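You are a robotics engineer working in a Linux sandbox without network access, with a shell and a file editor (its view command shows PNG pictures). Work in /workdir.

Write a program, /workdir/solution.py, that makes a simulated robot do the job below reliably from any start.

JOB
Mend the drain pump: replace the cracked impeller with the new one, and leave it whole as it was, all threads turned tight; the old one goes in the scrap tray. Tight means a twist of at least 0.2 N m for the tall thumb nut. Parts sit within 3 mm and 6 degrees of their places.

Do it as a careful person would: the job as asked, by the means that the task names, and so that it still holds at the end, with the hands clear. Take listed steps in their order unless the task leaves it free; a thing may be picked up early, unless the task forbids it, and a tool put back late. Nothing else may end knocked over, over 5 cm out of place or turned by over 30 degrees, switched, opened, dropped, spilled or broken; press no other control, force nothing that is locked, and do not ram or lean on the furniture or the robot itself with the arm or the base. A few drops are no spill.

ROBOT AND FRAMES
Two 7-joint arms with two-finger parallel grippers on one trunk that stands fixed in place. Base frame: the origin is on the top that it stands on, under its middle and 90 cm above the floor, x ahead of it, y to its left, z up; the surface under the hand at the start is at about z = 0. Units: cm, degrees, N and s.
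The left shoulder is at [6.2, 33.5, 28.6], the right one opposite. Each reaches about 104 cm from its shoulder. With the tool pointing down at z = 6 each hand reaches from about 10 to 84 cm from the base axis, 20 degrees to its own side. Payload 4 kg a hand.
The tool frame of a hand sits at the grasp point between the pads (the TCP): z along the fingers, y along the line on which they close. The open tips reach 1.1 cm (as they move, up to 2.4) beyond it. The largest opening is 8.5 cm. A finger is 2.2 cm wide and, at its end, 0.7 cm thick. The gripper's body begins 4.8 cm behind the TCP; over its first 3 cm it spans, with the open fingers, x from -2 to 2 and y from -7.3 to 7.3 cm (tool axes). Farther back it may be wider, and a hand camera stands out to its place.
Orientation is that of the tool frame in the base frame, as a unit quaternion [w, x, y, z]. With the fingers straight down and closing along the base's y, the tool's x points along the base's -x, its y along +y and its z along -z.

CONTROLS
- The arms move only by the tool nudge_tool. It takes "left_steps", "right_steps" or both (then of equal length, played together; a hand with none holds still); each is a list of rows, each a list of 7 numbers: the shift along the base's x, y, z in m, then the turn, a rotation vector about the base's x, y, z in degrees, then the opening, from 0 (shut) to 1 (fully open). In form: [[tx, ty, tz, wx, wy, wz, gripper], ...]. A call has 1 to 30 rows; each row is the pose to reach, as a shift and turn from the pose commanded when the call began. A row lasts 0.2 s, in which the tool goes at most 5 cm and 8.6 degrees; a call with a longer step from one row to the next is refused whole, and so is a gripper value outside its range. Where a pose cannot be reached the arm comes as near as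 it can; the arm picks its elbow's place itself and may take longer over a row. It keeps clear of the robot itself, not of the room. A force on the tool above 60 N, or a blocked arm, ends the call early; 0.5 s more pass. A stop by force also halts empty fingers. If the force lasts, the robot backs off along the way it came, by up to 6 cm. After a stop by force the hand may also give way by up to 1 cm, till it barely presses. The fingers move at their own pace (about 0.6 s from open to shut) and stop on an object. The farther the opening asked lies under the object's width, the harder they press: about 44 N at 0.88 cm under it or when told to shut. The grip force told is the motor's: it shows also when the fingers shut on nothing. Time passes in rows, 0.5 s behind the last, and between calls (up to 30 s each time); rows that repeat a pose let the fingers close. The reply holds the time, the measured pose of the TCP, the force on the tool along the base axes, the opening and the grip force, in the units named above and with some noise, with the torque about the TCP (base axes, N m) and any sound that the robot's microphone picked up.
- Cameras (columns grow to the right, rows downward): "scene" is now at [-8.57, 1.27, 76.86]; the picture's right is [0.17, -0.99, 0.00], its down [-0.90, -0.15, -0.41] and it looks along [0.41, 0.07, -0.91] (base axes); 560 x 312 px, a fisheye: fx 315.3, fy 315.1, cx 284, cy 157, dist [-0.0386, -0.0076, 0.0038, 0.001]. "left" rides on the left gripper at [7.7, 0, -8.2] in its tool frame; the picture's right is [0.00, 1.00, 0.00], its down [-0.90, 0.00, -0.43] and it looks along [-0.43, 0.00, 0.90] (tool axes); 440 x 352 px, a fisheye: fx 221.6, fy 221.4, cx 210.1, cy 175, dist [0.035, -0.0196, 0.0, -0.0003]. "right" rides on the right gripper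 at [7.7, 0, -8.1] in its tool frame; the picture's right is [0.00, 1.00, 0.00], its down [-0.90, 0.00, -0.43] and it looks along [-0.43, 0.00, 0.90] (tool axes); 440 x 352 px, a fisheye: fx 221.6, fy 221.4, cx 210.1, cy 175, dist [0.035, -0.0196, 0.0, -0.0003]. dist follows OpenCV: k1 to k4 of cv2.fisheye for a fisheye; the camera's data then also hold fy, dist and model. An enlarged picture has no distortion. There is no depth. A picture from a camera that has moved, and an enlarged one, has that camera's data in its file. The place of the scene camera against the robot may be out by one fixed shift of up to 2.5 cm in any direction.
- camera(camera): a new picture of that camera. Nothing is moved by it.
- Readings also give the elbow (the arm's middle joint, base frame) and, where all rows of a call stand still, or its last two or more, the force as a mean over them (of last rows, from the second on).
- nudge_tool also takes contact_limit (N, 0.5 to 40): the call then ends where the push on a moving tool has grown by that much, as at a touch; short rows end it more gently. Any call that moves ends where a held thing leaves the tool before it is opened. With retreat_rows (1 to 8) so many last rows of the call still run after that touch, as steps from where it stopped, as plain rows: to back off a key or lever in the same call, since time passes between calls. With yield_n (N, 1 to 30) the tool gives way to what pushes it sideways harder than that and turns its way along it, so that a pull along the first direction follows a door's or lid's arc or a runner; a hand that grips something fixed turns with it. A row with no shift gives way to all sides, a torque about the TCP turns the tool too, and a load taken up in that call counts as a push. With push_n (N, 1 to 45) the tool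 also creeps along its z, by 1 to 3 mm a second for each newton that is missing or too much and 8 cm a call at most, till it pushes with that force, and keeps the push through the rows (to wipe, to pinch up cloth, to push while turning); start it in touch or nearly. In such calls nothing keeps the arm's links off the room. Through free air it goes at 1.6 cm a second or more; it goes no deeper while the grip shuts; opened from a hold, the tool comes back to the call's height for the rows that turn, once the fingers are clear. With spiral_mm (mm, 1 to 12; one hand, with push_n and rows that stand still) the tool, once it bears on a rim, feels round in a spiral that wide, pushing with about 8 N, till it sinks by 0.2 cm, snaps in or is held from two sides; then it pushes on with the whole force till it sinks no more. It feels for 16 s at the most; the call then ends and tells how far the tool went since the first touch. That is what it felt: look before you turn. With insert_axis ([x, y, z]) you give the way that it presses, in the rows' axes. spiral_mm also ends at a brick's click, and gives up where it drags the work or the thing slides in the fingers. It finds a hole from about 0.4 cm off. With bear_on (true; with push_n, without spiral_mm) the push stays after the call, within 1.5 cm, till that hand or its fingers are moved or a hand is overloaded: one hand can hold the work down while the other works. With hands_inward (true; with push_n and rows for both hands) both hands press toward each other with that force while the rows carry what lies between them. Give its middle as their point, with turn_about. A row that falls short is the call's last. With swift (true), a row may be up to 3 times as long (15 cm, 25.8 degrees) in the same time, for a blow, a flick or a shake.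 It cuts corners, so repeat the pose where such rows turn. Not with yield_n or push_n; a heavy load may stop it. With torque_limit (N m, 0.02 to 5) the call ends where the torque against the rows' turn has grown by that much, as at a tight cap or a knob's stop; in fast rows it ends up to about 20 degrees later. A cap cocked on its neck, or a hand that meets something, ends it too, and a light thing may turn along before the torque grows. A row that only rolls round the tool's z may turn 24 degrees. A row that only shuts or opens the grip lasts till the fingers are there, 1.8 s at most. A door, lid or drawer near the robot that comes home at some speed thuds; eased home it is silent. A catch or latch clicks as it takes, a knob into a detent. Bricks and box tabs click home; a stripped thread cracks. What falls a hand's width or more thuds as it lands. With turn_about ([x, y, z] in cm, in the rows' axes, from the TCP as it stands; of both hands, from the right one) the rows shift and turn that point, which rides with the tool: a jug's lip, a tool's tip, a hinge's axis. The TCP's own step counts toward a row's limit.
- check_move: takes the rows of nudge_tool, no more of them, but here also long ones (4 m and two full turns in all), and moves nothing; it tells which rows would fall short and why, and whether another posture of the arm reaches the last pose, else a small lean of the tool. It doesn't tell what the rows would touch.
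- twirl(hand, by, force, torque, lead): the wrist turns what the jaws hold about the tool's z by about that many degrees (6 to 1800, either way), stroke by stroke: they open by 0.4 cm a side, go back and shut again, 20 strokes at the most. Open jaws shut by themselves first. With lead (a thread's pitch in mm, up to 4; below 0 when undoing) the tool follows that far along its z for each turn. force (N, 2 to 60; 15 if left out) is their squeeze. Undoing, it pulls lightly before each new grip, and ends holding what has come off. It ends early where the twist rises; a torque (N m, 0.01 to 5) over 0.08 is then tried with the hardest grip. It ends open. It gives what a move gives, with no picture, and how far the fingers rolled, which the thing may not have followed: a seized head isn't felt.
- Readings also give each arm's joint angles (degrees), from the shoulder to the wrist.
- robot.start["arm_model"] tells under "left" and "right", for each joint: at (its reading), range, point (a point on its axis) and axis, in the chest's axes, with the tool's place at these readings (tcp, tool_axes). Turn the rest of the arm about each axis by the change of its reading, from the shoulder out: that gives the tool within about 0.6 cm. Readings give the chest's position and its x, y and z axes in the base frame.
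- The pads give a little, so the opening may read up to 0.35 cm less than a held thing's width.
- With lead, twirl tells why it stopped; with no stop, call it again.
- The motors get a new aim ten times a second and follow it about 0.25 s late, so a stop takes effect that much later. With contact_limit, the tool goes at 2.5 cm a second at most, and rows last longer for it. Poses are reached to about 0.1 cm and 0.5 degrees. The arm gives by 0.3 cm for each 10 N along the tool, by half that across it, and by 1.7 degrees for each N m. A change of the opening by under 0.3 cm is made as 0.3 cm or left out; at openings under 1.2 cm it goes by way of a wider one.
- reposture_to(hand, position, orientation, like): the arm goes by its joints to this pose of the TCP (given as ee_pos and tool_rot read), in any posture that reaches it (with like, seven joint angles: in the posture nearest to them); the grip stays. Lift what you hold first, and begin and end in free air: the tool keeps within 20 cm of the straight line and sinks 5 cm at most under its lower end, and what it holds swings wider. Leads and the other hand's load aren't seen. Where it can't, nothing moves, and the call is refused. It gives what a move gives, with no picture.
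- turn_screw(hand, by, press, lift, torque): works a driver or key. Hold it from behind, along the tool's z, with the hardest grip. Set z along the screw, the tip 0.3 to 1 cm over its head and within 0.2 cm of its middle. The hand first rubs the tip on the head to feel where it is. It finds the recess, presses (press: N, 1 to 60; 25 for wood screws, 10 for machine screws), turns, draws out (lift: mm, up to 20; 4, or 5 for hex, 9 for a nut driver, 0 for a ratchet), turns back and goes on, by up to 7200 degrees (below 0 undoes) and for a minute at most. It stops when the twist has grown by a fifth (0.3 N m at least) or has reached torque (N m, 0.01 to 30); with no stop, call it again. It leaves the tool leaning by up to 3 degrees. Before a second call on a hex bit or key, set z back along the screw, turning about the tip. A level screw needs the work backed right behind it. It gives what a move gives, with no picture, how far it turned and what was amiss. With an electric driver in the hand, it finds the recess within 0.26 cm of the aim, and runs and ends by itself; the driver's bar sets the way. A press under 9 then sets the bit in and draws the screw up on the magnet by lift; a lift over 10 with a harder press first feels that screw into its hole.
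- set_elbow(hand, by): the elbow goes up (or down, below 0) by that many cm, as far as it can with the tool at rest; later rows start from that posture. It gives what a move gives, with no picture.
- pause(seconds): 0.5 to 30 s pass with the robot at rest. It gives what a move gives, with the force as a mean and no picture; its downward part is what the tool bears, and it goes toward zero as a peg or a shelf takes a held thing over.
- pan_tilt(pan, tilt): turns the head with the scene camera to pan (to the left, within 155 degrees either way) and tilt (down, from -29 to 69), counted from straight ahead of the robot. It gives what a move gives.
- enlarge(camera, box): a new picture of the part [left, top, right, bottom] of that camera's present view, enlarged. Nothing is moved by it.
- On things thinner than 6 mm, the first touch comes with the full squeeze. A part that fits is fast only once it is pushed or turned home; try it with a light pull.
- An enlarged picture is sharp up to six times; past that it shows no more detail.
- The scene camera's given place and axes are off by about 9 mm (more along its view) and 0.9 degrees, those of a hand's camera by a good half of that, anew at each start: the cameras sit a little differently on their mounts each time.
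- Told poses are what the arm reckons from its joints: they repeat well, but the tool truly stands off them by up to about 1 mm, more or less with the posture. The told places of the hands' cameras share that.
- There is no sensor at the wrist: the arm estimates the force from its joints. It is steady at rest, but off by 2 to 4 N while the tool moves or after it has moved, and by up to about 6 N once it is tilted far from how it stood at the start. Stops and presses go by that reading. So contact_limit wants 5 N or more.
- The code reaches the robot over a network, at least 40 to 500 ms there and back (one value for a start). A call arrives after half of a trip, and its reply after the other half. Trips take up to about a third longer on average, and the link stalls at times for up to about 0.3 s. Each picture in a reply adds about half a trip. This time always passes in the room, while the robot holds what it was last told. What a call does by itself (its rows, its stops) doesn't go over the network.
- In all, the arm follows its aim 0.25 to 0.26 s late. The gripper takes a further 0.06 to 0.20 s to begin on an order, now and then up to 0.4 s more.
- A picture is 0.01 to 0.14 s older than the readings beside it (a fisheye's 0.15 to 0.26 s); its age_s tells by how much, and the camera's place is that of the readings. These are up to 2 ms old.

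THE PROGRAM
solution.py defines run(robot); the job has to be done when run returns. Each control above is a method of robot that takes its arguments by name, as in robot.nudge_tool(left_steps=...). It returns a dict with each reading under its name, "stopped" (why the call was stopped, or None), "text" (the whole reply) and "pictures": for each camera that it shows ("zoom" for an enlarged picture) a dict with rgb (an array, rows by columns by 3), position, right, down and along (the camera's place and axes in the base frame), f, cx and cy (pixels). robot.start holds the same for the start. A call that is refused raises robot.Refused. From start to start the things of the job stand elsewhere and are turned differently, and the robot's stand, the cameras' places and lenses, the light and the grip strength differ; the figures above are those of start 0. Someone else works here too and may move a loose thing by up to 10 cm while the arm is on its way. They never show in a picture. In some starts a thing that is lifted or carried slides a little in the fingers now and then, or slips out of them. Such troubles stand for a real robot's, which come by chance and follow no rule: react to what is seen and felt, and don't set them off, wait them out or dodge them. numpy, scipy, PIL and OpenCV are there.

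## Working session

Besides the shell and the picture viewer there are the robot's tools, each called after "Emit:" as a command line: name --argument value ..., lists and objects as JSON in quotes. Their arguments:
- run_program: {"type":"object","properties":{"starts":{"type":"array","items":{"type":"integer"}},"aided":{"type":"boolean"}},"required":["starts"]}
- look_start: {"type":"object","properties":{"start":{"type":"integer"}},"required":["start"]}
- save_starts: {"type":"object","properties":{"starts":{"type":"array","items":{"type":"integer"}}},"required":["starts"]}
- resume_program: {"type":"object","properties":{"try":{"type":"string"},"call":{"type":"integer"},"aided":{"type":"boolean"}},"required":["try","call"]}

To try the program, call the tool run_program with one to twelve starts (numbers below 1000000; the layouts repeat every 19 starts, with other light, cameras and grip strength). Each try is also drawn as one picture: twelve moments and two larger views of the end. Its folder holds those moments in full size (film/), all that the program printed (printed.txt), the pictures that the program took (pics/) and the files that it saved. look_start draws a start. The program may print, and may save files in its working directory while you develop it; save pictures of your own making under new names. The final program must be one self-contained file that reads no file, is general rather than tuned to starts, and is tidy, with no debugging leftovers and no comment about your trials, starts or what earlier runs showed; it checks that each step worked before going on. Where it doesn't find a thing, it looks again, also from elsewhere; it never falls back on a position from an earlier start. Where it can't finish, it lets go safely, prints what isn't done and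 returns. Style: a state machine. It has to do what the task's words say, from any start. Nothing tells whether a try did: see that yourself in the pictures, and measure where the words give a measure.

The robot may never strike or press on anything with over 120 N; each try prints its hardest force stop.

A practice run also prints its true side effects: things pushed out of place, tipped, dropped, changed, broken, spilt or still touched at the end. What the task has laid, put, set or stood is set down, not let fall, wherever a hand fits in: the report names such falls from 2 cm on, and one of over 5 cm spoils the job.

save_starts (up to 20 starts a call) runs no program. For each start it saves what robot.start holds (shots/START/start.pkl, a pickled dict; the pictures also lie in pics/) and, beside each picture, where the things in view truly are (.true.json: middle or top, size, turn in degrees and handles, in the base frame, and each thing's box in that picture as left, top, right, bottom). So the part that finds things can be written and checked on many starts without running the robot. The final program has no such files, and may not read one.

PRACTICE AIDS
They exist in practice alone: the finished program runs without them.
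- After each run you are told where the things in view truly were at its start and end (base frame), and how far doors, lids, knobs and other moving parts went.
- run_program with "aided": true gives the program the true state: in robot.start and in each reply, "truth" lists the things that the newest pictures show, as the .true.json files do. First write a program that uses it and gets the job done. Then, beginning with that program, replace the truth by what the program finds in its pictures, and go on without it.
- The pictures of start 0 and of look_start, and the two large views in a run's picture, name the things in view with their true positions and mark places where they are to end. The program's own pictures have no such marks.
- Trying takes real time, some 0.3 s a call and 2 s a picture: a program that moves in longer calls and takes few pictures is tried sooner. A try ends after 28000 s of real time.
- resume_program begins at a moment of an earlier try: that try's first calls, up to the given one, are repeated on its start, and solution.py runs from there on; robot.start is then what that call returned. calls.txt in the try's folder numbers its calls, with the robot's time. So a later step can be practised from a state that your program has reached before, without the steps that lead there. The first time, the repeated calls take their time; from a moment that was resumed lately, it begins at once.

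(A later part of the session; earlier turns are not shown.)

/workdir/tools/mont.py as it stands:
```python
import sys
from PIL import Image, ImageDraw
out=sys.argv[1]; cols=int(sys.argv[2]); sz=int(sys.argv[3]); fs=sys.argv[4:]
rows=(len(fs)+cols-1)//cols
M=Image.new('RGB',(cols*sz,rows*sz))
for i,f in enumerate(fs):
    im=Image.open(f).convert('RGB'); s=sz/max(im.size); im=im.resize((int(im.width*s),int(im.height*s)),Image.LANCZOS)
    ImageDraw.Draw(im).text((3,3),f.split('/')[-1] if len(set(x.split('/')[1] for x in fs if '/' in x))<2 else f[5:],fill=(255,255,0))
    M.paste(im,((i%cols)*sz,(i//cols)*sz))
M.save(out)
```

Emit:
run_program --starts '[200,201,202,203,204,206,209,213]' --aided false

```text
start 200: the program ran to its end; ended at 1728 s after 368 calls; force stops 0; side effects: none; picture: runs/027_start200/film.png
truly, at the start (base frame, cm): pump motor middle [32.2, 16.5, 5.4], turned -91.0 degrees; new impeller middle [29.9, -14.5, 1.8], turned -91.0 degrees; pump housing middle [32.2, 16.5, 10.4], turned -91.0 degrees; shaft cap middle [32.2, 16.5, 9.9], turned -91.0 degrees; tall thumb nut middle [37.6, 16.4, 9.9], turned -91.0 degrees; tall thumb nut middle [29.9, 21.4, 9.9], turned -91.0 degrees; tall thumb nut middle [29.8, 11.6, 9.9], turned -91.0 degrees; scrap top [27.3, 35.5, 1.3], turned -91.0 degrees; starch trigger middle [45.4, 65.3, 18.1], turned to -0.0 degrees (shut 0.0, open 20.0); stain remover trigger middle [61.5, 64.7, 18.1], turned to -0.0 degrees (shut 0.0, open 20.0); starch spray bottle middle [48.9, 66.0, 11.6], turned -170.0 degrees; blue project board middle [33.2, 16.4, 0.5], turned -91.0 degrees; leaflet middle [59.0, -7.8, 13.7], turned -90.0 degrees; stain remover spray bottle middle [64.9, 65.9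, 11.6], turned -160.0 degrees; clothes brush middle [31.0, 66.0, 1.8], turned -176.0 degrees; iron plug middle [72.8, 0.0, 17.2], turned -90.0 degrees
truly, at the end (base frame, cm): pump motor middle [32.2, 16.5, 5.4], turned -91.0 degrees; new impeller middle [32.1, 16.5, 8.2], turned -91.0 degrees; pump housing middle [32.2, 16.6, 10.4], turned -91.0 degrees; shaft cap middle [32.2, 16.5, 9.9], turned -112.0 degrees; tall thumb nut middle [37.6, 16.5, 9.9], turned -103.0 degrees; tall thumb nut middle [30.0, 21.4, 9.9], turned -127.0 degrees; tall thumb nut middle [29.9, 11.7, 9.9], turned -115.0 degrees; cracked impeller middle [27.6, 35.5, 2.2], turned -70.0 degrees; scrap top [27.3, 35.5, 1.3], turned -91.0 degrees; starch trigger middle [45.4, 65.3, 18.1], turned to -0.0 degrees (shut 0.0, open 20.0); blue project board middle [33.2, 16.5, 0.5], turned -91.0 degrees; starch spray bottle middle [48.9, 66.0, 11.6], turned -170.0 degrees; clothes brush middle [31.0, 66.0, 1.8], turned -176.0 degrees; scrap tray middle [27.3, 35.5, 2.3], turned -91.0 degrees; stain remover trigger middle [61.5, 64.7, 18.1], turned to -0.0 degrees (shut 0.0, open 20.0); iron heat dial middle [62.5, 33.5, 7.9], turned to 0.0 degrees (shut 0.0, open 270.0)
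truly, parts that move: starch trigger turns from 0 (shut) to 20 (open) degrees: -0 at the start, -0 to -0 on the way, -0 at the end; stain remover trigger turns from 0 (shut) to 20 (open) degrees: -0 at the start, -0 to -0 on the way, -0 at the end; iron heat dial turns from 0 (shut) to 270 (open) degrees: 0 at the start, 0 to 0 on the way, 0 at the end; steamer lid turns from 0 (shut) to 95 (open) degrees: -0 at the start, -0 to -0 on the way, -0 at the end; steam button slides from 0 (shut) to 3 (open) mm: -0 at the start, -0 to -0 on the way, -0 at the end

start 201: the program ran to its end; ended at 1734 s after 370 calls; force stops 0; side effects: none; picture: runs/027_start201/film.png
truly, at the start (base frame, cm): pump motor middle [28.5, 11.0, 5.4], turned -90.0 degrees; new impeller middle [26.5, -20.0, 1.8], turned -90.0 degrees; pump housing middle [28.6, 11.0, 10.4], turned -90.0 degrees; shaft cap middle [28.5, 11.0, 9.9], turned -90.0 degrees; tall thumb nut middle [33.9, 11.0, 9.9], turned -90.0 degrees; tall thumb nut middle [26.2, 15.9, 9.9], turned -90.0 degrees; tall thumb nut middle [26.2, 6.1, 9.9], turned -90.0 degrees; cracked impeller middle [28.5, 11.0, 8.2], turned -90.0 degrees; scrap top [23.5, 30.0, 1.3], turned -90.0 degrees; starch trigger middle [40.4, 60.3, 18.1], turned to -0.0 degrees (shut 0.0, open 20.0); stain remover trigger middle [56.5, 59.7, 18.1], turned to -0.0 degrees (shut 0.0, open 20.0); starch spray bottle middle [43.9, 61.0, 11.6], turned -170.0 degrees; leaflet middle [54.0, -12.8, 13.7], turned -90.0 degrees; iron plug middle [67.8, -5.0, 17.2], turned -90.0 degrees; stain remover spray bottle middle [59.9, 60.9, 11.6], turned -160.0 degrees; iron heat dial middle [57.5, 28.5, 7.9], turned to 0.0 degrees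 (shut 0.0, open 270.0)
truly, at the end (base frame, cm): pump motor middle [28.4, 11.0, 5.4], turned -90.0 degrees; new impeller middle [28.4, 11.0, 8.2], turned -90.0 degrees; pump housing middle [28.5, 11.0, 10.4], turned -90.0 degrees; shaft cap middle [28.4, 11.0, 9.9], turned -75.0 degrees; tall thumb nut middle [33.8, 11.0, 9.9], turned -118.0 degrees; tall thumb nut middle [26.1, 15.9, 9.9], turned -130.0 degrees; tall thumb nut middle [26.1, 6.1, 9.9], turned -127.0 degrees; cracked impeller middle [23.5, 30.0, 2.2], turned -50.0 degrees; scrap top [23.5, 30.0, 1.3], turned -90.0 degrees; starch trigger middle [40.4, 60.3, 18.1], turned to -0.0 degrees (shut 0.0, open 20.0); starch spray bottle middle [43.9, 61.0, 11.6], turned -170.0 degrees; stain remover trigger middle [56.5, 59.7, 18.1], turned to -0.0 degrees (shut 0.0, open 20.0); blue project board middle [29.5, 11.0, 0.5], turned -90.0 degrees; scrap tray middle [23.5, 30.0, 2.3], turned -90.0 degrees; clothes brush middle [26.0, 61.0, 1.8], turned -176.0 degrees; iron heat dial middle [57.5, 28.5, 7.9], turned to 0.0 degrees (shut 0.0, open 270.0)
truly, parts that move: starch trigger turns from 0 (shut) to 20 (open) degrees: -0 at the start, -0 to -0 on the way, -0 at the end; stain remover trigger turns from 0 (shut) to 20 (open) degrees: -0 at the start, -0 to -0 on the way, -0 at the end; iron heat dial turns from 0 (shut) to 270 (open) degrees: 0 at the start, 0 to 0 on the way, 0 at the end; steamer lid turns from 0 (shut) to 95 (open) degrees: -0 at the start, -0 to -0 on the way, -0 at the end

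start 202: the program ran to its end; ended at 2053 s after 424 calls; force stops 0; side effects: none; picture: runs/027_start202/film.png
truly, at the start (base frame, cm): pump motor middle [33.5, 11.0, 5.4], turned -90.0 degrees; new impeller middle [31.5, -20.0, 1.8], turned -90.0 degrees; pump housing middle [33.6, 11.0, 10.4], turned -90.0 degrees; shaft cap middle [33.5, 11.0, 9.9], turned -90.0 degrees; tall thumb nut middle [38.9, 11.0, 9.9], turned -90.0 degrees; tall thumb nut middle [31.2, 15.9, 9.9], turned -90.0 degrees; tall thumb nut middle [31.2, 6.1, 9.9], turned -90.0 degrees; cracked impeller middle [33.5, 11.0, 8.2], turned -90.0 degrees; scrap top [28.5, 30.0, 1.3], turned -90.0 degrees; starch trigger middle [45.4, 60.3, 18.1], turned to -0.0 degrees (shut 0.0, open 20.0); stain remover trigger middle [61.5, 59.7, 18.1], turned to -0.0 degrees (shut 0.0, open 20.0); starch spray bottle middle [48.9, 61.0, 11.6], turned -170.0 degrees; stain remover spray bottle middle [64.9, 60.9, 11.6], turned -160.0 degrees; iron heat dial middle [62.5, 28.5, 7.9], turned to 0.0 degrees (shut 0.0, open 270.0); blue project board middle [34.5, 11.0, 0.5], turned -90.0 degrees; leaflet middle [59.0, -12.8, 13.7], turned -90.0 degrees
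truly, at the end (base frame, cm): pump motor middle [33.6, 11.0, 5.4], turned -90.0 degrees; new impeller middle [33.6, 11.0, 8.2], turned -90.0 degrees; pump housing middle [33.7, 11.0, 10.4], turned -90.0 degrees; shaft cap middle [33.6, 11.0, 9.9], turned -90.0 degrees; tall thumb nut middle [39.0, 11.0, 9.9], turned -117.0 degrees; tall thumb nut middle [31.3, 15.9, 9.9], turned -130.0 degrees; tall thumb nut middle [31.3, 6.1, 9.9], turned -114.0 degrees; cracked impeller middle [28.6, 29.9, 2.2], turned -50.0 degrees; scrap top [28.5, 30.0, 1.3], turned -90.0 degrees; starch trigger middle [45.4, 60.3, 18.1], turned to -0.0 degrees (shut 0.0, open 20.0); starch spray bottle middle [48.9, 61.0, 11.6], turned -170.0 degrees; blue project board middle [34.5, 11.0, 0.5], turned -90.0 degrees; scrap tray middle [28.5, 30.0, 2.3], turned -90.0 degrees; clothes brush middle [31.0, 61.0, 1.8], turned -176.0 degrees; stain remover trigger middle [61.5, 59.7, 18.1], turned to -0.0 degrees (shut 0.0, open 20.0); iron heat dial middle [62.5, 28.5, 7.9], turned to 0.0 degrees (shut 0.0, open 270.0)
truly, parts that move: starch trigger turns from 0 (shut) to 20 (open) degrees: -0 at the start, -0 to -0 on the way, -0 at the end; stain remover trigger turns from 0 (shut) to 20 (open) degrees: -0 at the start, -0 to -0 on the way, -0 at the end; iron heat dial turns from 0 (shut) to 270 (open) degrees: 0 at the start, 0 to 0 on the way, 0 at the end; steamer lid turns from 0 (shut) to 95 (open) degrees: -0 at the start, -0 to -0 on the way, -0 at the end; steam button slides from 0 (shut) to 3 (open) mm: -0 at the start, -0 to -0 on the way, -0 at the end

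start 203: the program ran to its end; ended at 1852 s after 398 calls; force stops 0; side effects: none; picture: runs/027_start203/film.png
truly, at the start (base frame, cm): pump motor middle [28.5, 11.0, 5.4], turned -90.0 degrees; new impeller middle [26.5, -20.0, 1.8], turned -90.0 degrees; pump housing middle [28.6, 11.0, 10.4], turned -90.0 degrees; shaft cap middle [28.5, 11.0, 9.9], turned -90.0 degrees; tall thumb nut middle [33.9, 11.0, 9.9], turned -90.0 degrees; tall thumb nut middle [26.2, 15.9, 9.9], turned -90.0 degrees; tall thumb nut middle [26.2, 6.1, 9.9], turned -90.0 degrees; cracked impeller middle [28.5, 11.0, 8.2], turned -90.0 degrees; scrap top [23.5, 30.0, 1.3], turned -90.0 degrees; starch trigger middle [40.4, 60.3, 18.1], turned to -0.0 degrees (shut 0.0, open 20.0); stain remover trigger middle [56.5, 59.7, 18.1], turned to -0.0 degrees (shut 0.0, open 20.0); starch spray bottle middle [43.9, 61.0, 11.6], turned -170.0 degrees; stain remover spray bottle middle [59.9, 60.9, 11.6], turned -160.0 degrees; leaflet middle [54.0, -12.8, 13.7], turned -90.0 degrees; blue project board middle [29.5, 11.0, 0.5], turned -90.0 degrees; iron plug middle [67.8, -5.0, 17.2], turned -90.0 degrees
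truly, at the end (base frame, cm): pump motor middle [28.5, 10.9, 5.4], turned -90.0 degrees; new impeller middle [28.6, 10.9, 8.2], turned -90.0 degrees; pump housing middle [28.7, 11.0, 10.4], turned -90.0 degrees; shaft cap middle [28.5, 10.9, 9.9], turned -90.0 degrees; tall thumb nut middle [33.9, 10.9, 9.9], turned -120.0 degrees; tall thumb nut middle [26.3, 15.8, 9.9], turned -128.0 degrees; tall thumb nut middle [26.3, 6.0, 9.9], turned -129.0 degrees; cracked impeller middle [23.7, 30.1, 2.2], turned -50.0 degrees; scrap top [23.5, 30.0, 1.3], turned -90.0 degrees; starch trigger middle [40.4, 60.3, 18.1], turned to -0.0 degrees (shut 0.0, open 20.0); starch spray bottle middle [43.9, 61.0, 11.6], turned -170.0 degrees; stain remover trigger middle [56.5, 59.7, 18.1], turned to -0.0 degrees (shut 0.0, open 20.0); blue project board middle [29.5, 11.0, 0.5], turned -90.0 degrees; scrap tray middle [23.5, 30.0, 2.3], turned -90.0 degrees; clothes brush middle [26.0, 61.0, 1.8], turned -176.0 degrees; iron heat dial middle [57.5, 28.5, 7.9], turned to 0.0 degrees (shut 0.0, open 270.0)
truly, parts that move: starch trigger turns from 0 (shut) to 20 (open) degrees: -0 at the start, -0 to -0 on the way, -0 at the end; stain remover trigger turns from 0 (shut) to 20 (open) degrees: -0 at the start, -0 to -0 on the way, -0 at the end; iron heat dial turns from 0 (shut) to 270 (open) degrees: 0 at the start, 0 to 0 on the way, 0 at the end; steamer lid turns from 0 (shut) to 95 (open) degrees: -0 at the start, -0 to -0 on the way, -0 at the end; steam button slides from 0 (shut) to 3 (open) mm: -0 at the start, -0 to -0 on the way, -0 at the end; steamer switch turns from 0 (shut) to 50 (open) degrees: -0 at the start, -0 to -0 on the way, -0 at the end

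start 204: the program ran to its end; ended at 1724 s after 369 calls; force stops 0; side effects: none; picture: runs/027_start204/film.png
truly, at the start (base frame, cm): pump motor middle [28.5, 16.0, 5.4], turned -90.0 degrees; new impeller middle [26.5, -15.0, 1.8], turned -90.0 degrees; pump housing middle [28.6, 16.0, 10.4], turned -90.0 degrees; shaft cap middle [28.5, 16.0, 9.9], turned -90.0 degrees; tall thumb nut middle [33.9, 16.0, 9.9], turned -90.0 degrees; tall thumb nut middle [26.2, 20.9, 9.9], turned -90.0 degrees; tall thumb nut middle [26.2, 11.1, 9.9], turned -90.0 degrees; cracked impeller middle [28.5, 16.0, 8.2], turned -90.0 degrees; scrap top [23.5, 35.0, 1.3], turned -90.0 degrees; leaflet middle [54.0, -7.8, 13.7], turned -90.0 degrees; starch trigger middle [40.4, 65.3, 18.1], turned to -0.0 degrees (shut 0.0, open 20.0); iron cord middle [62.2, 6.9, 3.4]; blue project board middle [29.5, 16.0, 0.5], turned -90.0 degrees; stain remover trigger middle [56.5, 64.7, 18.1], turned to -0.0 degrees (shut 0.0, open 20.0); iron heat dial middle [57.5, 33.5, 7.9], turned to 0.0 degrees (shut 0.0, open 270.0); starch spray bottle middle [43.9, 66.0, 11.6], turned -170.0 degrees
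truly, at the end (base frame, cm): pump motor middle [28.5, 16.0, 5.4], turned -90.0 degrees; new impeller middle [28.5, 15.9, 8.2], turned -90.0 degrees; pump housing middle [28.6, 16.1, 10.4], turned -90.0 degrees; shaft cap middle [28.5, 16.0, 9.9], turned -90.0 degrees; tall thumb nut middle [33.9, 15.9, 9.9], turned -131.0 degrees; tall thumb nut middle [26.3, 20.9, 9.9], turned -128.0 degrees; tall thumb nut middle [26.2, 11.1, 9.9], turned -126.0 degrees; cracked impeller middle [23.5, 35.1, 2.2], turned -69.0 degrees; scrap top [23.5, 35.0, 1.3], turned -90.0 degrees; starch trigger middle [40.4, 65.3, 18.1], turned to -0.0 degrees (shut 0.0, open 20.0); starch spray bottle middle [43.9, 66.0, 11.6], turned -170.0 degrees; blue project board middle [29.5, 16.0, 0.5], turned -90.0 degrees; stain remover trigger middle [56.5, 64.7, 18.1], turned to -0.0 degrees (shut 0.0, open 20.0); clothes brush middle [26.0, 66.0, 1.8], turned -176.0 degrees; scrap tray middle [23.5, 35.0, 2.3], turned -90.0 degrees; iron heat dial middle [57.5, 33.5, 7.9], turned to 0.0 degrees (shut 0.0, open 270.0)
truly, parts that move: starch trigger turns from 0 (shut) to 20 (open) degrees: -0 at the start, -0 to -0 on the way, -0 at the end; stain remover trigger turns from 0 (shut) to 20 (open) degrees: -0 at the start, -0 to -0 on the way, -0 at the end; iron heat dial turns from 0 (shut) to 270 (open) degrees: 0 at the start, 0 to 0 on the way, 0 at the end; steamer lid turns from 0 (shut) to 95 (open) degrees: -0 at the start, -0 to -0 on the way, -0 at the end

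start 206: the program ran to its end; ended at 1807 s after 369 calls; force stops 0; side effects: none; picture: runs/027_start206/film.png
truly, at the start (base frame, cm): pump motor middle [33.5, 11.0, 5.4], turned -90.0 degrees; new impeller middle [31.5, -20.0, 1.8], turned -90.0 degrees; pump housing middle [33.6, 11.0, 10.4], turned -90.0 degrees; tall thumb nut middle [38.9, 11.0, 9.9], turned -90.0 degrees; tall thumb nut middle [31.2, 15.9, 9.9], turned -90.0 degrees; tall thumb nut middle [31.2, 6.1, 9.9], turned -90.0 degrees; scrap top [28.5, 30.0, 1.3], turned -90.0 degrees; starch trigger middle [45.4, 60.4, 18.1], turned to -0.0 degrees (shut 0.0, open 20.0); stain remover trigger middle [61.5, 59.7, 18.1], turned to -0.0 degrees (shut 0.0, open 20.0); starch spray bottle middle [48.9, 61.0, 11.6], turned -170.0 degrees; iron heat dial middle [62.5, 28.5, 7.9], turned to 0.0 degrees (shut 0.0, open 270.0); stain remover spray bottle middle [64.9, 61.0, 11.6], turned -160.0 degrees; leaflet middle [59.0, -12.8, 13.7], turned -90.0 degrees; iron middle [62.5, 30.0, 7.6], turned -90.0 degrees; blue project board middle [34.5, 11.0, 0.5], turned -90.0 degrees; scrap tray middle [28.5, 30.0, 2.3], turned -90.0 degrees
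truly, at the end (base frame, cm): pump motor middle [33.6, 11.0, 5.4], turned -90.0 degrees; new impeller middle [33.6, 11.0, 8.2], turned -90.0 degrees; pump housing middle [33.7, 11.1, 10.4], turned -90.0 degrees; shaft cap middle [33.6, 11.0, 9.9], turned 90.0 degrees; tall thumb nut middle [39.0, 11.0, 9.9], turned -90.0 degrees; tall thumb nut middle [31.3, 15.9, 9.9], turned -127.0 degrees; tall thumb nut middle [31.3, 6.1, 9.9], turned -118.0 degrees; cracked impeller middle [28.6, 30.1, 2.2], turned -50.0 degrees; scrap top [28.5, 30.0, 1.3], turned -90.0 degrees; starch trigger middle [45.4, 60.4, 18.1], turned to -0.0 degrees (shut 0.0, open 20.0); starch spray bottle middle [48.9, 61.0, 11.6], turned -170.0 degrees; blue project board middle [34.5, 11.0, 0.5], turned -90.0 degrees; scrap tray middle [28.5, 30.0, 2.3], turned -90.0 degrees; clothes brush middle [31.0, 61.0, 1.8], turned -176.0 degrees; stain remover trigger middle [61.5, 59.7, 18.1], turned to -0.0 degrees (shut 0.0, open 20.0); iron heat dial middle [62.5, 28.5, 7.9], turned to 0.0 degrees (shut 0.0, open 270.0)
truly, parts that move: starch trigger turns from 0 (shut) to 20 (open) degrees: -0 at the start, -0 to -0 on the way, -0 at the end; stain remover trigger turns from 0 (shut) to 20 (open) degrees: -0 at the start, -0 to -0 on the way, -0 at the end; iron heat dial turns from 0 (shut) to 270 (open) degrees: 0 at the start, 0 to 0 on the way, 0 at the end; steamer lid turns from 0 (shut) to 95 (open) degrees: -0 at the start, -0 to -0 on the way, -0 at the end; steam button slides from 0 (shut) to 3 (open) mm: -0 at the start, -0 to -0 on the way, -0 at the end

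start 209: the program ran to its end; ended at 1881 s after 364 calls; force stops 0; side effects: none; picture: runs/027_start209/film.png
truly, at the start (base frame, cm): pump motor middle [28.5, 11.0, 5.4], turned -90.0 degrees; new impeller middle [26.5, -20.0, 1.8], turned -90.0 degrees; pump housing middle [28.6, 11.0, 10.4], turned -90.0 degrees; tall thumb nut middle [33.9, 11.0, 9.9], turned -90.0 degrees; tall thumb nut middle [26.2, 15.9, 9.9], turned -90.0 degrees; tall thumb nut middle [26.2, 6.1, 9.9], turned -90.0 degrees; scrap top [23.5, 30.0, 1.3], turned -90.0 degrees; starch trigger middle [40.4, 60.3, 18.1], turned to -0.0 degrees (shut 0.0, open 20.0); stain remover trigger middle [56.5, 59.7, 18.1], turned to -0.0 degrees (shut 0.0, open 20.0); starch spray bottle middle [43.9, 61.0, 11.6], turned -170.0 degrees; stain remover spray bottle middle [59.9, 60.9, 11.6], turned -160.0 degrees; leaflet middle [54.0, -12.8, 13.7], turned -90.0 degrees; clothes brush middle [26.0, 61.0, 1.8], turned -176.0 degrees; iron plug middle [67.8, -5.0, 17.2], turned -90.0 degrees; iron heat dial middle [57.5, 28.5, 7.9], turned to 0.0 degrees (shut 0.0, open 270.0); blue project board middle [29.5, 11.0, 0.5], turned -90.0 degrees
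truly, at the end (base frame, cm): pump motor middle [28.5, 11.0, 5.4], turned -90.0 degrees; new impeller middle [28.5, 11.0, 8.2], turned -90.0 degrees; pump housing middle [28.7, 11.1, 10.4], turned -90.0 degrees; shaft cap middle [28.5, 11.0, 9.9], turned -90.0 degrees; tall thumb nut middle [33.9, 11.0, 9.9], turned -100.0 degrees; tall thumb nut middle [26.3, 15.9, 9.9], turned -126.0 degrees; tall thumb nut middle [26.3, 6.1, 9.9], turned -124.0 degrees; cracked impeller middle [23.5, 30.1, 2.2], turned -50.0 degrees; scrap top [23.5, 30.0, 1.3], turned -90.0 degrees; starch trigger middle [40.4, 60.3, 18.1], turned to -0.0 degrees (shut 0.0, open 20.0); starch spray bottle middle [43.9, 61.0, 11.6], turned -170.0 degrees; stain remover trigger middle [56.5, 59.7, 18.1], turned to -0.0 degrees (shut 0.0, open 20.0); blue project board middle [29.5, 11.0, 0.5], turned -90.0 degrees; scrap tray middle [23.5, 30.0, 2.3], turned -90.0 degrees; clothes brush middle [26.0, 61.0, 1.8], turned -176.0 degrees; iron heat dial middle [57.5, 28.5, 7.9], turned to 0.0 degrees (shut 0.0, open 270.0)
truly, parts that move: starch trigger turns from 0 (shut) to 20 (open) degrees: -0 at the start, -0 to -0 on the way, -0 at the end; stain remover trigger turns from 0 (shut) to 20 (open) degrees: -0 at the start, -0 to -0 on the way, -0 at the end; iron heat dial turns from 0 (shut) to 270 (open) degrees: 0 at the start, 0 to 0 on the way, 0 at the end; steamer lid turns from 0 (shut) to 95 (open) degrees: -0 at the start, -0 to -0 on the way, -0 at the end; steamer switch turns from 0 (shut) to 50 (open) degrees: -0 at the start, -0 to -0 on the way, -0 at the end

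start 213: the program ran to its end; ended at 1757 s after 370 calls; force stops 0; side effects: none; picture: runs/027_start213/film.png
truly, at the start (base frame, cm): pump motor middle [33.5, 11.0, 5.4], turned -90.0 degrees; new impeller middle [31.5, -20.0, 1.8], turned -90.0 degrees; pump housing middle [33.6, 11.0, 10.4], turned -90.0 degrees; tall thumb nut middle [38.9, 11.0, 9.9], turned -90.0 degrees; tall thumb nut middle [31.2, 15.9, 9.9], turned -90.0 degrees; tall thumb nut middle [31.2, 6.1, 9.9], turned -90.0 degrees; scrap top [28.5, 30.0, 1.3], turned -90.0 degrees; starch trigger middle [45.4, 60.3, 18.1], turned to -0.0 degrees (shut 0.0, open 20.0); stain remover trigger middle [61.5, 59.7, 18.1], turned to -0.0 degrees (shut 0.0, open 20.0); starch spray bottle middle [48.9, 61.0, 11.6], turned -170.0 degrees; leaflet middle [59.0, -12.8, 13.7], turned -90.0 degrees; blue project board middle [34.5, 11.0, 0.5], turned -90.0 degrees; iron heat dial middle [62.5, 28.5, 7.9], turned to 0.0 degrees (shut 0.0, open 270.0); iron plug middle [72.8, -5.0, 17.2], turned -90.0 degrees; stain remover spray bottle middle [64.9, 60.9, 11.6], turned -160.0 degrees; scrap tray middle [28.5, 30.0, 2.3], turned -90.0 degrees
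truly, at the end (base frame, cm): pump motor middle [33.6, 11.0, 5.4], turned -90.0 degrees; new impeller middle [33.6, 11.0, 8.2], turned -90.0 degrees; pump housing middle [33.7, 11.1, 10.4], turned -90.0 degrees; shaft cap middle [33.6, 11.0, 9.9], turned 86.0 degrees; tall thumb nut middle [39.0, 11.0, 9.9], turned -112.0 degrees; tall thumb nut middle [31.3, 15.9, 9.9], turned -131.0 degrees; tall thumb nut middle [31.3, 6.1, 9.9], turned -128.0 degrees; cracked impeller middle [28.5, 30.0, 2.2], turned -50.0 degrees; scrap top [28.5, 30.0, 1.3], turned -90.0 degrees; starch trigger middle [45.4, 60.3, 18.1], turned to -0.0 degrees (shut 0.0, open 20.0); starch spray bottle middle [48.9, 61.0, 11.6], turned -170.0 degrees; blue project board middle [34.5, 11.0, 0.5], turned -90.0 degrees; scrap tray middle [28.5, 30.0, 2.3], turned -90.0 degrees; clothes brush middle [31.0, 61.0, 1.8], turned -176.0 degrees; stain remover trigger middle [61.5, 59.7, 18.1], turned to -0.0 degrees (shut 0.0, open 20.0); iron heat dial middle [62.5, 28.5, 7.9], turned to 0.0 degrees (shut 0.0, open 270.0)
truly, parts that move: starch trigger turns from 0 (shut) to 20 (open) degrees: -0 at the start, -0 to -0 on the way, -0 at the end; stain remover trigger turns from 0 (shut) to 20 (open) degrees: -0 at the start, -0 to -0 on the way, -0 at the end; iron heat dial turns from 0 (shut) to 270 (open) degrees: 0 at the start, 0 to 0 on the way, 0 at the end; steamer lid turns from 0 (shut) to 95 (open) degrees: -0 at the start, -0 to -0 on the way, -0 at the end; steam button slides from 0 (shut) to 3 (open) mm: -0 at the start, -0 to -0 on the way, -0 at the end
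```

```bash
cd /workdir; for d in runs/027_start*; do echo "== $d: printed: $(wc -c < $d/printed.txt) pics $(ls $d/pics/*.png | wc -l) : $(grep twirl $d/calls.txt | awk '{printf "%s ",$1}')"; done; fs=$(ls runs/027_start202/pics/*.png | tail -n +18); python3 tools/mont.py /tmp/m202.png 13 125 $fs; fs=$(ls runs/027_start203/pics/*.png | tail -n +18); python3 tools/mont.py /tmp/m203.png 13 125 $fs; ls runs/024_start112/pics/*.png | sed 's/.*\///; s/_.*//' | tr '\n' ' '; echo; ls runs/025_start113/pics/*.png | sed 's/.*\///; s/_.*//' | tr '\n' ' '
```

```text
== runs/027_start200: printed: 0 pics 116 : 33 35 37 63 65 67 93 94 96 98 283 285 286 287 288 318 320 321 322 323 354 355 357 358 359 
== runs/027_start201: printed: 0 pics 116 : 33 35 37 62 64 66 93 95 97 284 286 287 288 289 320 321 323 324 325 356 358 359 360 361 
== runs/027_start202: printed: 0 pics 148 : 34 36 38 62 64 66 90 91 93 321 323 325 326 327 375 377 378 379 380 410 412 413 414 415 
== runs/027_start203: printed: 0 pics 122 : 34 36 38 63 65 67 92 94 96 289 291 292 293 294 346 348 350 351 352 384 385 387 388 389 
== runs/027_start204: printed: 0 pics 116 : 33 34 36 61 62 64 66 91 93 95 279 281 283 284 285 317 319 321 322 323 354 356 358 359 360 
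== runs/027_start206: printed: 0 pics 116 : 34 36 38 40 65 67 69 94 96 97 285 286 288 289 290 320 321 323 324 325 355 357 358 359 360 
== runs/027_start209: printed: 0 pics 116 : 33 35 37 39 65 67 69 94 95 97 99 280 282 283 284 285 315 316 318 319 320 350 351 353 354 355 
== runs/027_start213: printed: 0 pics 116 : 34 36 38 62 64 66 91 92 94 283 285 286 287 288 318 319 321 322 323 355 357 359 360 361 
000 000 000 005 006 007 010 012 015 017 021 022 023 025 028 031 034 036 039 055 056 066 068 069 072 088 089 098 101 102 104 120 121 131 133 134 136 143 144 153 155 156 158 164 165 174 176 177 179 185 186 187 197 199 200 204 210 211 212 214 215 224 225 227 228 230 237 238 239 242 243 255 256 258 259 261 267 268 269 271 272 278 279 281 282 285 291 292 293 295 296 304 305 325 326 328 329 333 339 340 341 343 344 363 364 366 367 370 376 377 378 380 381 400 401 403 404 405 
000 000 000 005 006 007 010 012 015 017 021 022 023 024 028 031 034 036 039 058 059 070 072 073 077 093 094 104 107 108 110 126 127 136 138 139 141 148 149 158 160 161 163 169 170 180 182 183 186 192 193 194 203 205 206 210 217 218 219 221 222 228 229 231 232 235 241 242 243 246 247 258 259 261 262 264 270 271 272 274 275 283 284 286 287 291 297 298 299 302 303 322 323 326 327 330 336 337 338 340 341 363 364 366 367 370 377 378 379 381 382 402 403 405 406 407 
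```

View /tmp/m202.png

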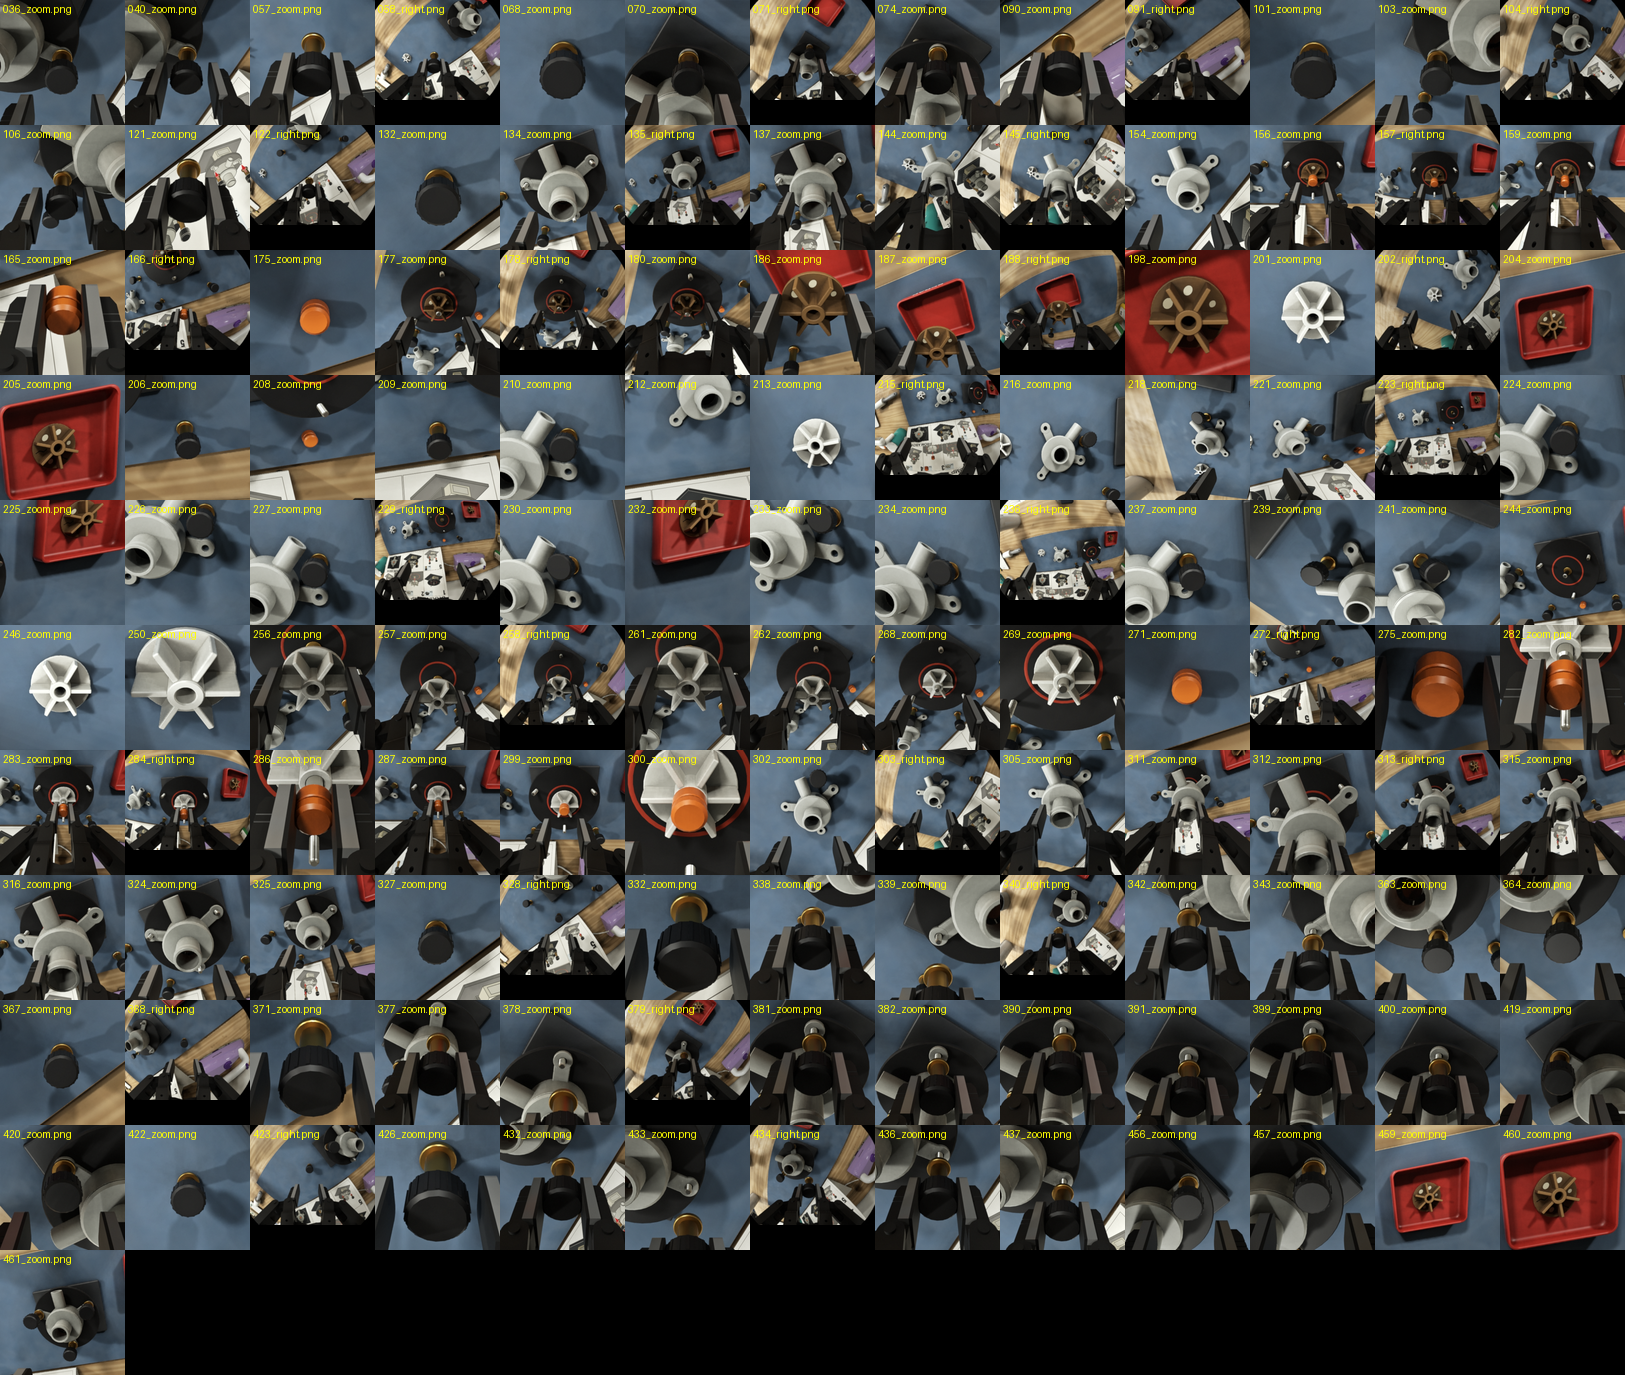

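View /tmp/m203.png

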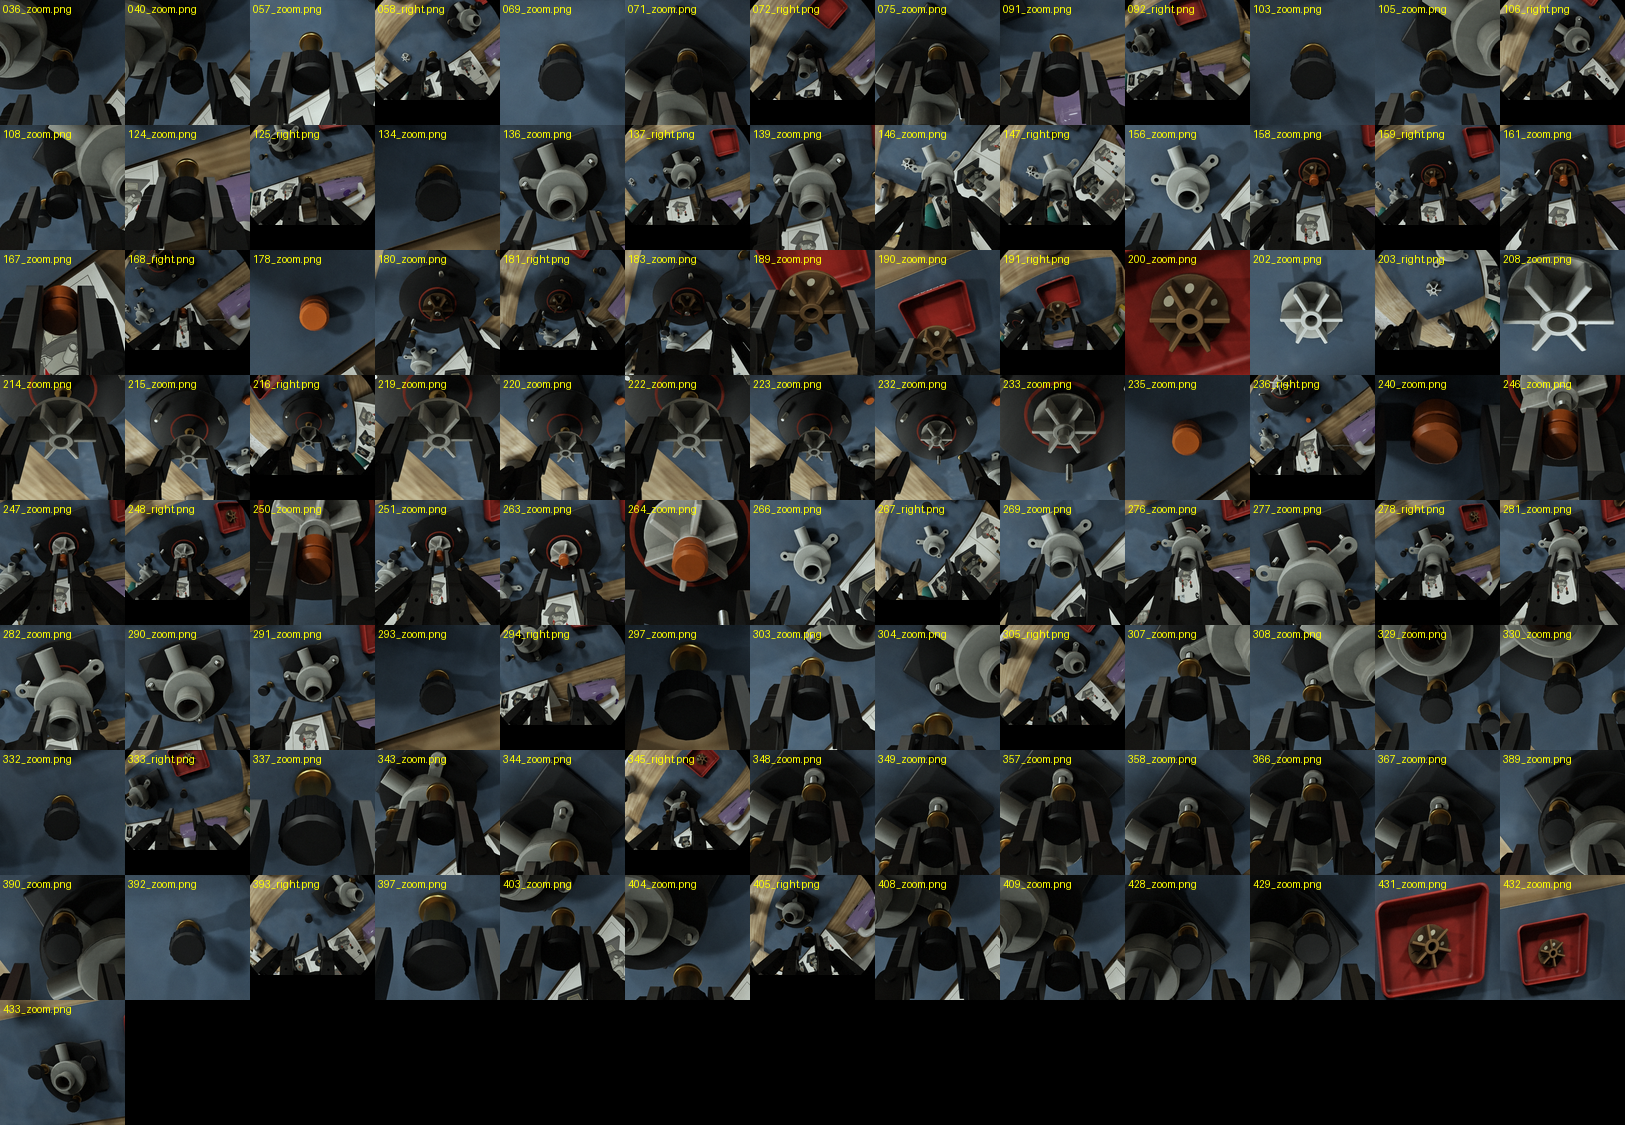

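```bash
cd /workdir; cat dev/hooks.py | head -120; sed -n 374,384p runs/022_start34/log.txt | cut -c1-260; sed -n 368,376p runs/022_start34/log.txt | cut -c1-330
```

```text
# ======================================================================= development hooks
import builtins, pickle, time, os, traceback
np.set_printoptions(precision=2, suppress=True, linewidth=200)
_log = open('log.txt', 'a')
def L(*a): builtins.print(*a, file=_log, flush=True)
DEV = dict(n=0, truth=[], rep=None, calls=0, depth=0)
def _tname(t):
    n = t.name
    return {'pump': 'pump motor', 'housing': 'pump housing'}.get(n, 'tall thumb nut' if 'nut' in n else n)
def _cmp(t):
    if t.offset is None: return 'none'
    c = t.middle; s = f'at {c}'
    tilt = angle_between(UP, t.pose[:3, 2])
    s += ' yaw %.1f tilt %.1f' % (np.degrees(np.arctan2(t.pose[1, 0], t.pose[0, 0])), tilt)
    ts = [x for x in DEV['truth'] if x['name'] == _tname(t) and 'centre' in x]
    if ts:
        x = min(ts, key=lambda x: norm(np.array(x['centre']) - c))
        s += f" | err {c - np.array(x['centre'])} true yaw {x['yaw'] + 90:.0f} tilt {x['tilt']}"
    return s
class Spy:
    def __init__(s, robot): s._r = robot; s.start = robot.start; s.Refused = robot.Refused
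    def __getattr__(s, name):
        f = getattr(s._r, name)
        def call(**kw):
            DEV['calls'] += 1
            try: r = f(**kw)
            except s.Refused as e:
                L('   REFUSED', name, e, kw); raise
            if r.get('pictures') and 'truth' in r: DEV['truth'] = r['truth']
            r.pop('truth', None)
            if 'right_ee_pos' in r:
                side = 'left' if 'left_steps' in kw or kw.get('hand') == 'left' else 'right'; k = side + '_'
                rows = kw.get(k + 'steps'); ex = {a: b for a, b in kw.items() if 'steps' not in a}
                what = f"{len(rows)}r {np.array(rows[-1][:3]) * 100} {np.array(rows[-1][3:6]).round(1)} g{rows[-1][6] * 8.5:.1f}" if rows else name
                known = ('clock', 'left_', 'right_', 'chest', 'head ', 'right joints', 'left joints', 'stops so far')
                extra = [l[:260] for l in r['text'].split('\n') if l.strip() and not l.startswith(known)]
                L(f"   .{DEV['calls']} t{r['clock']:.0f} {what} {ex or ''} -> p{r[k + 'ee_pos']} F{r[k + 'wrist_force']} Tz{r[k + 'ft_torque'][2]} w{r[k + 'gripper_width']} J7 {r[k + 'joint angles'][6]:.0f} J3 {r[k + 'joint angles'][2]:.0f}", *extra)
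            return r
        return call
def _overlay(view, thing, scene, tag):
    im = view.picture['rgb'][:, :, ::-1].copy()
    if thing is not None and thing.offset is not None:
        for u, v in view.project(outline(view, thing, scene).points): cv2.circle(im, (int(u * 16), int(v * 16)), 10, (0, 255, 0), -1, cv2.LINE_AA, 4)
    cv2.imwrite(f"o{DEV['n']:03d}_{tag}.jpg", im, [cv2.IMWRITE_JPEG_QUALITY, 90])
_view = Eye.view
def _view2(self, reply):
    v = _view(self, reply); DEV['n'] += 1; DEV['view'] = v; b = DEV['rep'].bench
    st = {t.name: (None if t.carrier is None else t.carrier.name, t.offset) for t in b.things}
    pickle.dump(dict(picture=v.picture, camera=v.camera, tool=self.arm.pose, width=self.arm.width, truth=DEV['truth'], state=st,
                     board=b.board.solids[0].corners if b.board.solids else None), open(f"p{DEV['n']:03d}.pkl", 'wb'))
    if v.picture.get('model') == 'fisheye': _overlay(v, None, None, 'whole')
    return v
Eye.view = _view2
_fit = fit
def fit(view, thing, scene, slack, frame, reach):
    r = _fit(view, thing, scene, slack, frame, reach); DEV['fits'] = DEV.get('fits', []) + [f'{r[0]:.2f}/{r[1]}']; DEV['last'] = thing
    return r
def _wrap_look(name):
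    f = getattr(Repair, name)
    def g(self, *a, **k):
        DEV['fits'] = []; t0 = time.process_time()
        r = r0 = f(self, *a, **k); thing = a[0] if a else self.arm.load
        extra = ''
        if name == 'recognise': thing.pose = r[1]; r = round(r[0], 2)
        if name == 'see_load':
            H = thing.offset; extra = f' inhand {H[:3, 3]} turn {turn_of(H @ self.hold)} planned {inv(self.hold)[:3, 3]}'
        L(f"  #{DEV['n']} {name} {thing.name} {r} {' '.join(DEV['fits'])} {_cmp(thing)}{extra} cpu {time.process_time() - t0:.1f}")
        _overlay(DEV['view'], thing, self.bench.scene(), name + '_' + thing.name.replace(' ', ''))
        if name == 'recognise': thing.pose = None
        return r0
    setattr(Repair, name, g)
for _n in ('see', 'see_load', 'see_seated', 'recognise'): _wrap_look(_n)
_und = Repair.undisturbed
def _und2(self):
    DEV['fits'] = []; r = _und(self); L(f"  #{DEV['n']} undisturbed {r} {' '.join(DEV['fits'])}"); return r
Repair.undisturbed = _und2
def _wrap_state(name):
    f = getattr(Repair, name)
    def g(self):
        DEV['fits'] = []
        L(f"== {name} [{self.tasks[0][0].name + ' ' + self.tasks[0][1] if self.tasks else ''}] goal {self.goal} tries {self.tries[self.tasks[0]] if self.tasks else 0} t {self.arm.reply['clock']:.0f} call {DEV['calls']}")
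        for pre in PRE.get(name, ()): pre(self)
        try: r = f(self)
        except Exception as e:
            L('  !!', repr(e))
            if not isinstance(e, (Slipped, Stuck)): L(traceback.format_exc())
            raise
        if name == 'calibrate': L('  error', self.eye.error[:3, 3], turn_of(self.eye.error), DEV['fits'], _cmp(self.bench.motor))
        if name == 'confirm': L('  confirm', DEV['fits'], _cmp(self.part))
        for post in POST.get(name, ()): post(self)
        return r
    g.__name__ = name
    setattr(Repair, name, g)
PRE, POST = {}, {}
for _n in 'survey calibrate review approach grip unscrew lift carry set_down insert press screw tighten confirm recover inspect give_up'.split():
    if hasattr(Repair, _n): _wrap_state(_n)
def print(*a): builtins.print(*a); L('PRINT', *a)
def run(robot):
    DEV['rep'] = rep = Repair(Spy(robot))
    rep.run(); L('END', rep.arm.reply['clock'], 'cpu', time.process_time())
  #98 see pump True 0.92/70 at [28.3  10.88  5.4 ] yaw -0.9 tilt 0.0 | err [-0.1  -0.02  0.  ] true yaw 0 tilt 0 cpu 0.2
   .311 t1312 2r [-0.03  0.05 -0.  ] [-0.1 -0.2  0.1] g1.3  -> p[26.13, 15.92, 14.74] F[1.7, -0.9, 1.3] Tz0.02 w2.4 J7 44 J3 -29
   .312 t1315 17r [-0.06 -0.07 -2.26] [ 0.2  0.1 -0.2] g1.3 {'contact_limit': 6} -> p[26.08, 15.85, 13.36] F[0.8, -0.8, 2.6] Tz-0.07 w2.4 J7 43 J3 -29 stopped in row 12 (right hand): the force on the tool changed by as much as was asked; the commanded pose now
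   .313 t1315 1r [0. 0. 0.] [0. 0. 0.] g1.3  -> p[26.08, 15.85, 13.36] F[0.9, -1.1, 2.4] Tz-0.07 w2.4 J7 43 J3 -29
   .314 t1317 7r [-0.01  0.   -0.88] [ 0.   0.1 -0.2] g1.3 {'contact_limit': 6} -> p[26.08, 15.85, 13.36] F[1.1, -0.9, 2.7] Tz-0.09 w2.4 J7 43 J3 -29 stopped in row 4 (right hand): the force on the tool changed by as much as was asked; the commanded pose now l
   .315 t1318 1r [0. 0. 0.] [0. 0. 0.] g1.3  -> p[26.08, 15.85, 13.36] F[1.1, -1.0, 2.5] Tz-0.08 w2.4 J7 43 J3 -29
== screw [thumb nut 2 fitted] goal fitted tries 1 t 1318 call 315
   .316 t1319 1r [0. 0. 0.] [0. 0. 0.] g3.5  -> p[26.08, 15.85, 13.36] F[1.5, -0.2, 2.5] Tz-0.12 w3.48 J7 43 J3 -29
   .317 t1320 2r [ 0.02 -0.04 -0.28] [-0.2 -0.1  0.5] g3.5  -> p[26.15, 15.8, 13.04] F[2.0, -0.5, 0.6] Tz-0.13 w3.48 J7 43 J3 -29
== tighten [thumb nut 2 fitted] goal fitted tries 1 t 1320 call 317
   .318 t1383 twirl {'hand': 'right', 'by': 1200, 'lead': 1.0, 'torque': 0.3} -> p[26.13, 15.72, 12.84] F[3.7, -0.3, -0.6] Tz-0.11 w3.55 J7 -175 J3 40 fingers rolled: 980.0 strokes: 6
  #94 see_load thumb nut 2 True 0.96/184 0.92/186 0.92/186 0.92/185 at [26.12 15.77 17.22] yaw -52.4 tilt 0.3 | err [-0.08  0.07  0.02] true yaw -7 tilt 1 inhand [-0.09 -0.    5.18] turn [-0.06 -0.34  0.67] planned [0.   0.   5.18] cpu 0.4
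  #95 see pump True 0.94/127 at [28.36 10.88  5.4 ] yaw -0.6 tilt 0.0 | err [-0.04 -0.02  0.  ] true yaw 0 tilt 0 cpu 0.2
  #96 undisturbed True 0.89/187 0.98/108 0.00/0 0.88/799
== insert [thumb nut 2 fitted] goal fitted tries 1 t 1305 call 307
   .308 t1310 12r [ 0.01  0.01 -5.31] [ 0.1  0.3 -0.1] g1.3 {'contact_limit': 6} -> p[26.15, 15.81, 14.71] F[2.2, -1.9, 1.3] Tz0.0 w2.4 J7 44 J3 -30
  #97 see_load thumb nut 2 True 0.93/170 0.95/166 0.96/168 0.94/167 at [26.11 15.75 11.87] yaw -53.0 tilt 0.2 | err [-0.09  0.05 -0.03] true yaw -7 tilt 1 inhand [-0.09  0.01  5.18] turn [-0.06 -0.34  0.77] planned [0.   0.   5.18] cpu 0.3
  #98 see pump True 0.92/70 at [28.3  10.88  5.4 ] yaw -0.9 tilt 0.0 | err [-0.1  -0.02  0.  ] true yaw 0 tilt 0 cpu 0.2
   .311 t1312 2r [-0.03  0.05 -0.  ] [-0.1 -0.2  0.1] g1.3  -> p[26.13, 15.92, 14.74] F[1.7, -0.9, 1.3] Tz0.02 w2.4 J7 44 J3 -29
   .312 t1315 17r [-0.06 -0.07 -2.26] [ 0.2  0.1 -0.2] g1.3 {'contact_limit': 6} -> p[26.08, 15.85, 13.36] F[0.8, -0.8, 2.6] Tz-0.07 w2.4 J7 43 J3 -29 stopped in row 12 (right hand): the force on the tool changed by as much as was asked; the commanded pose now lies on the row's line, as far along as the tool got
```

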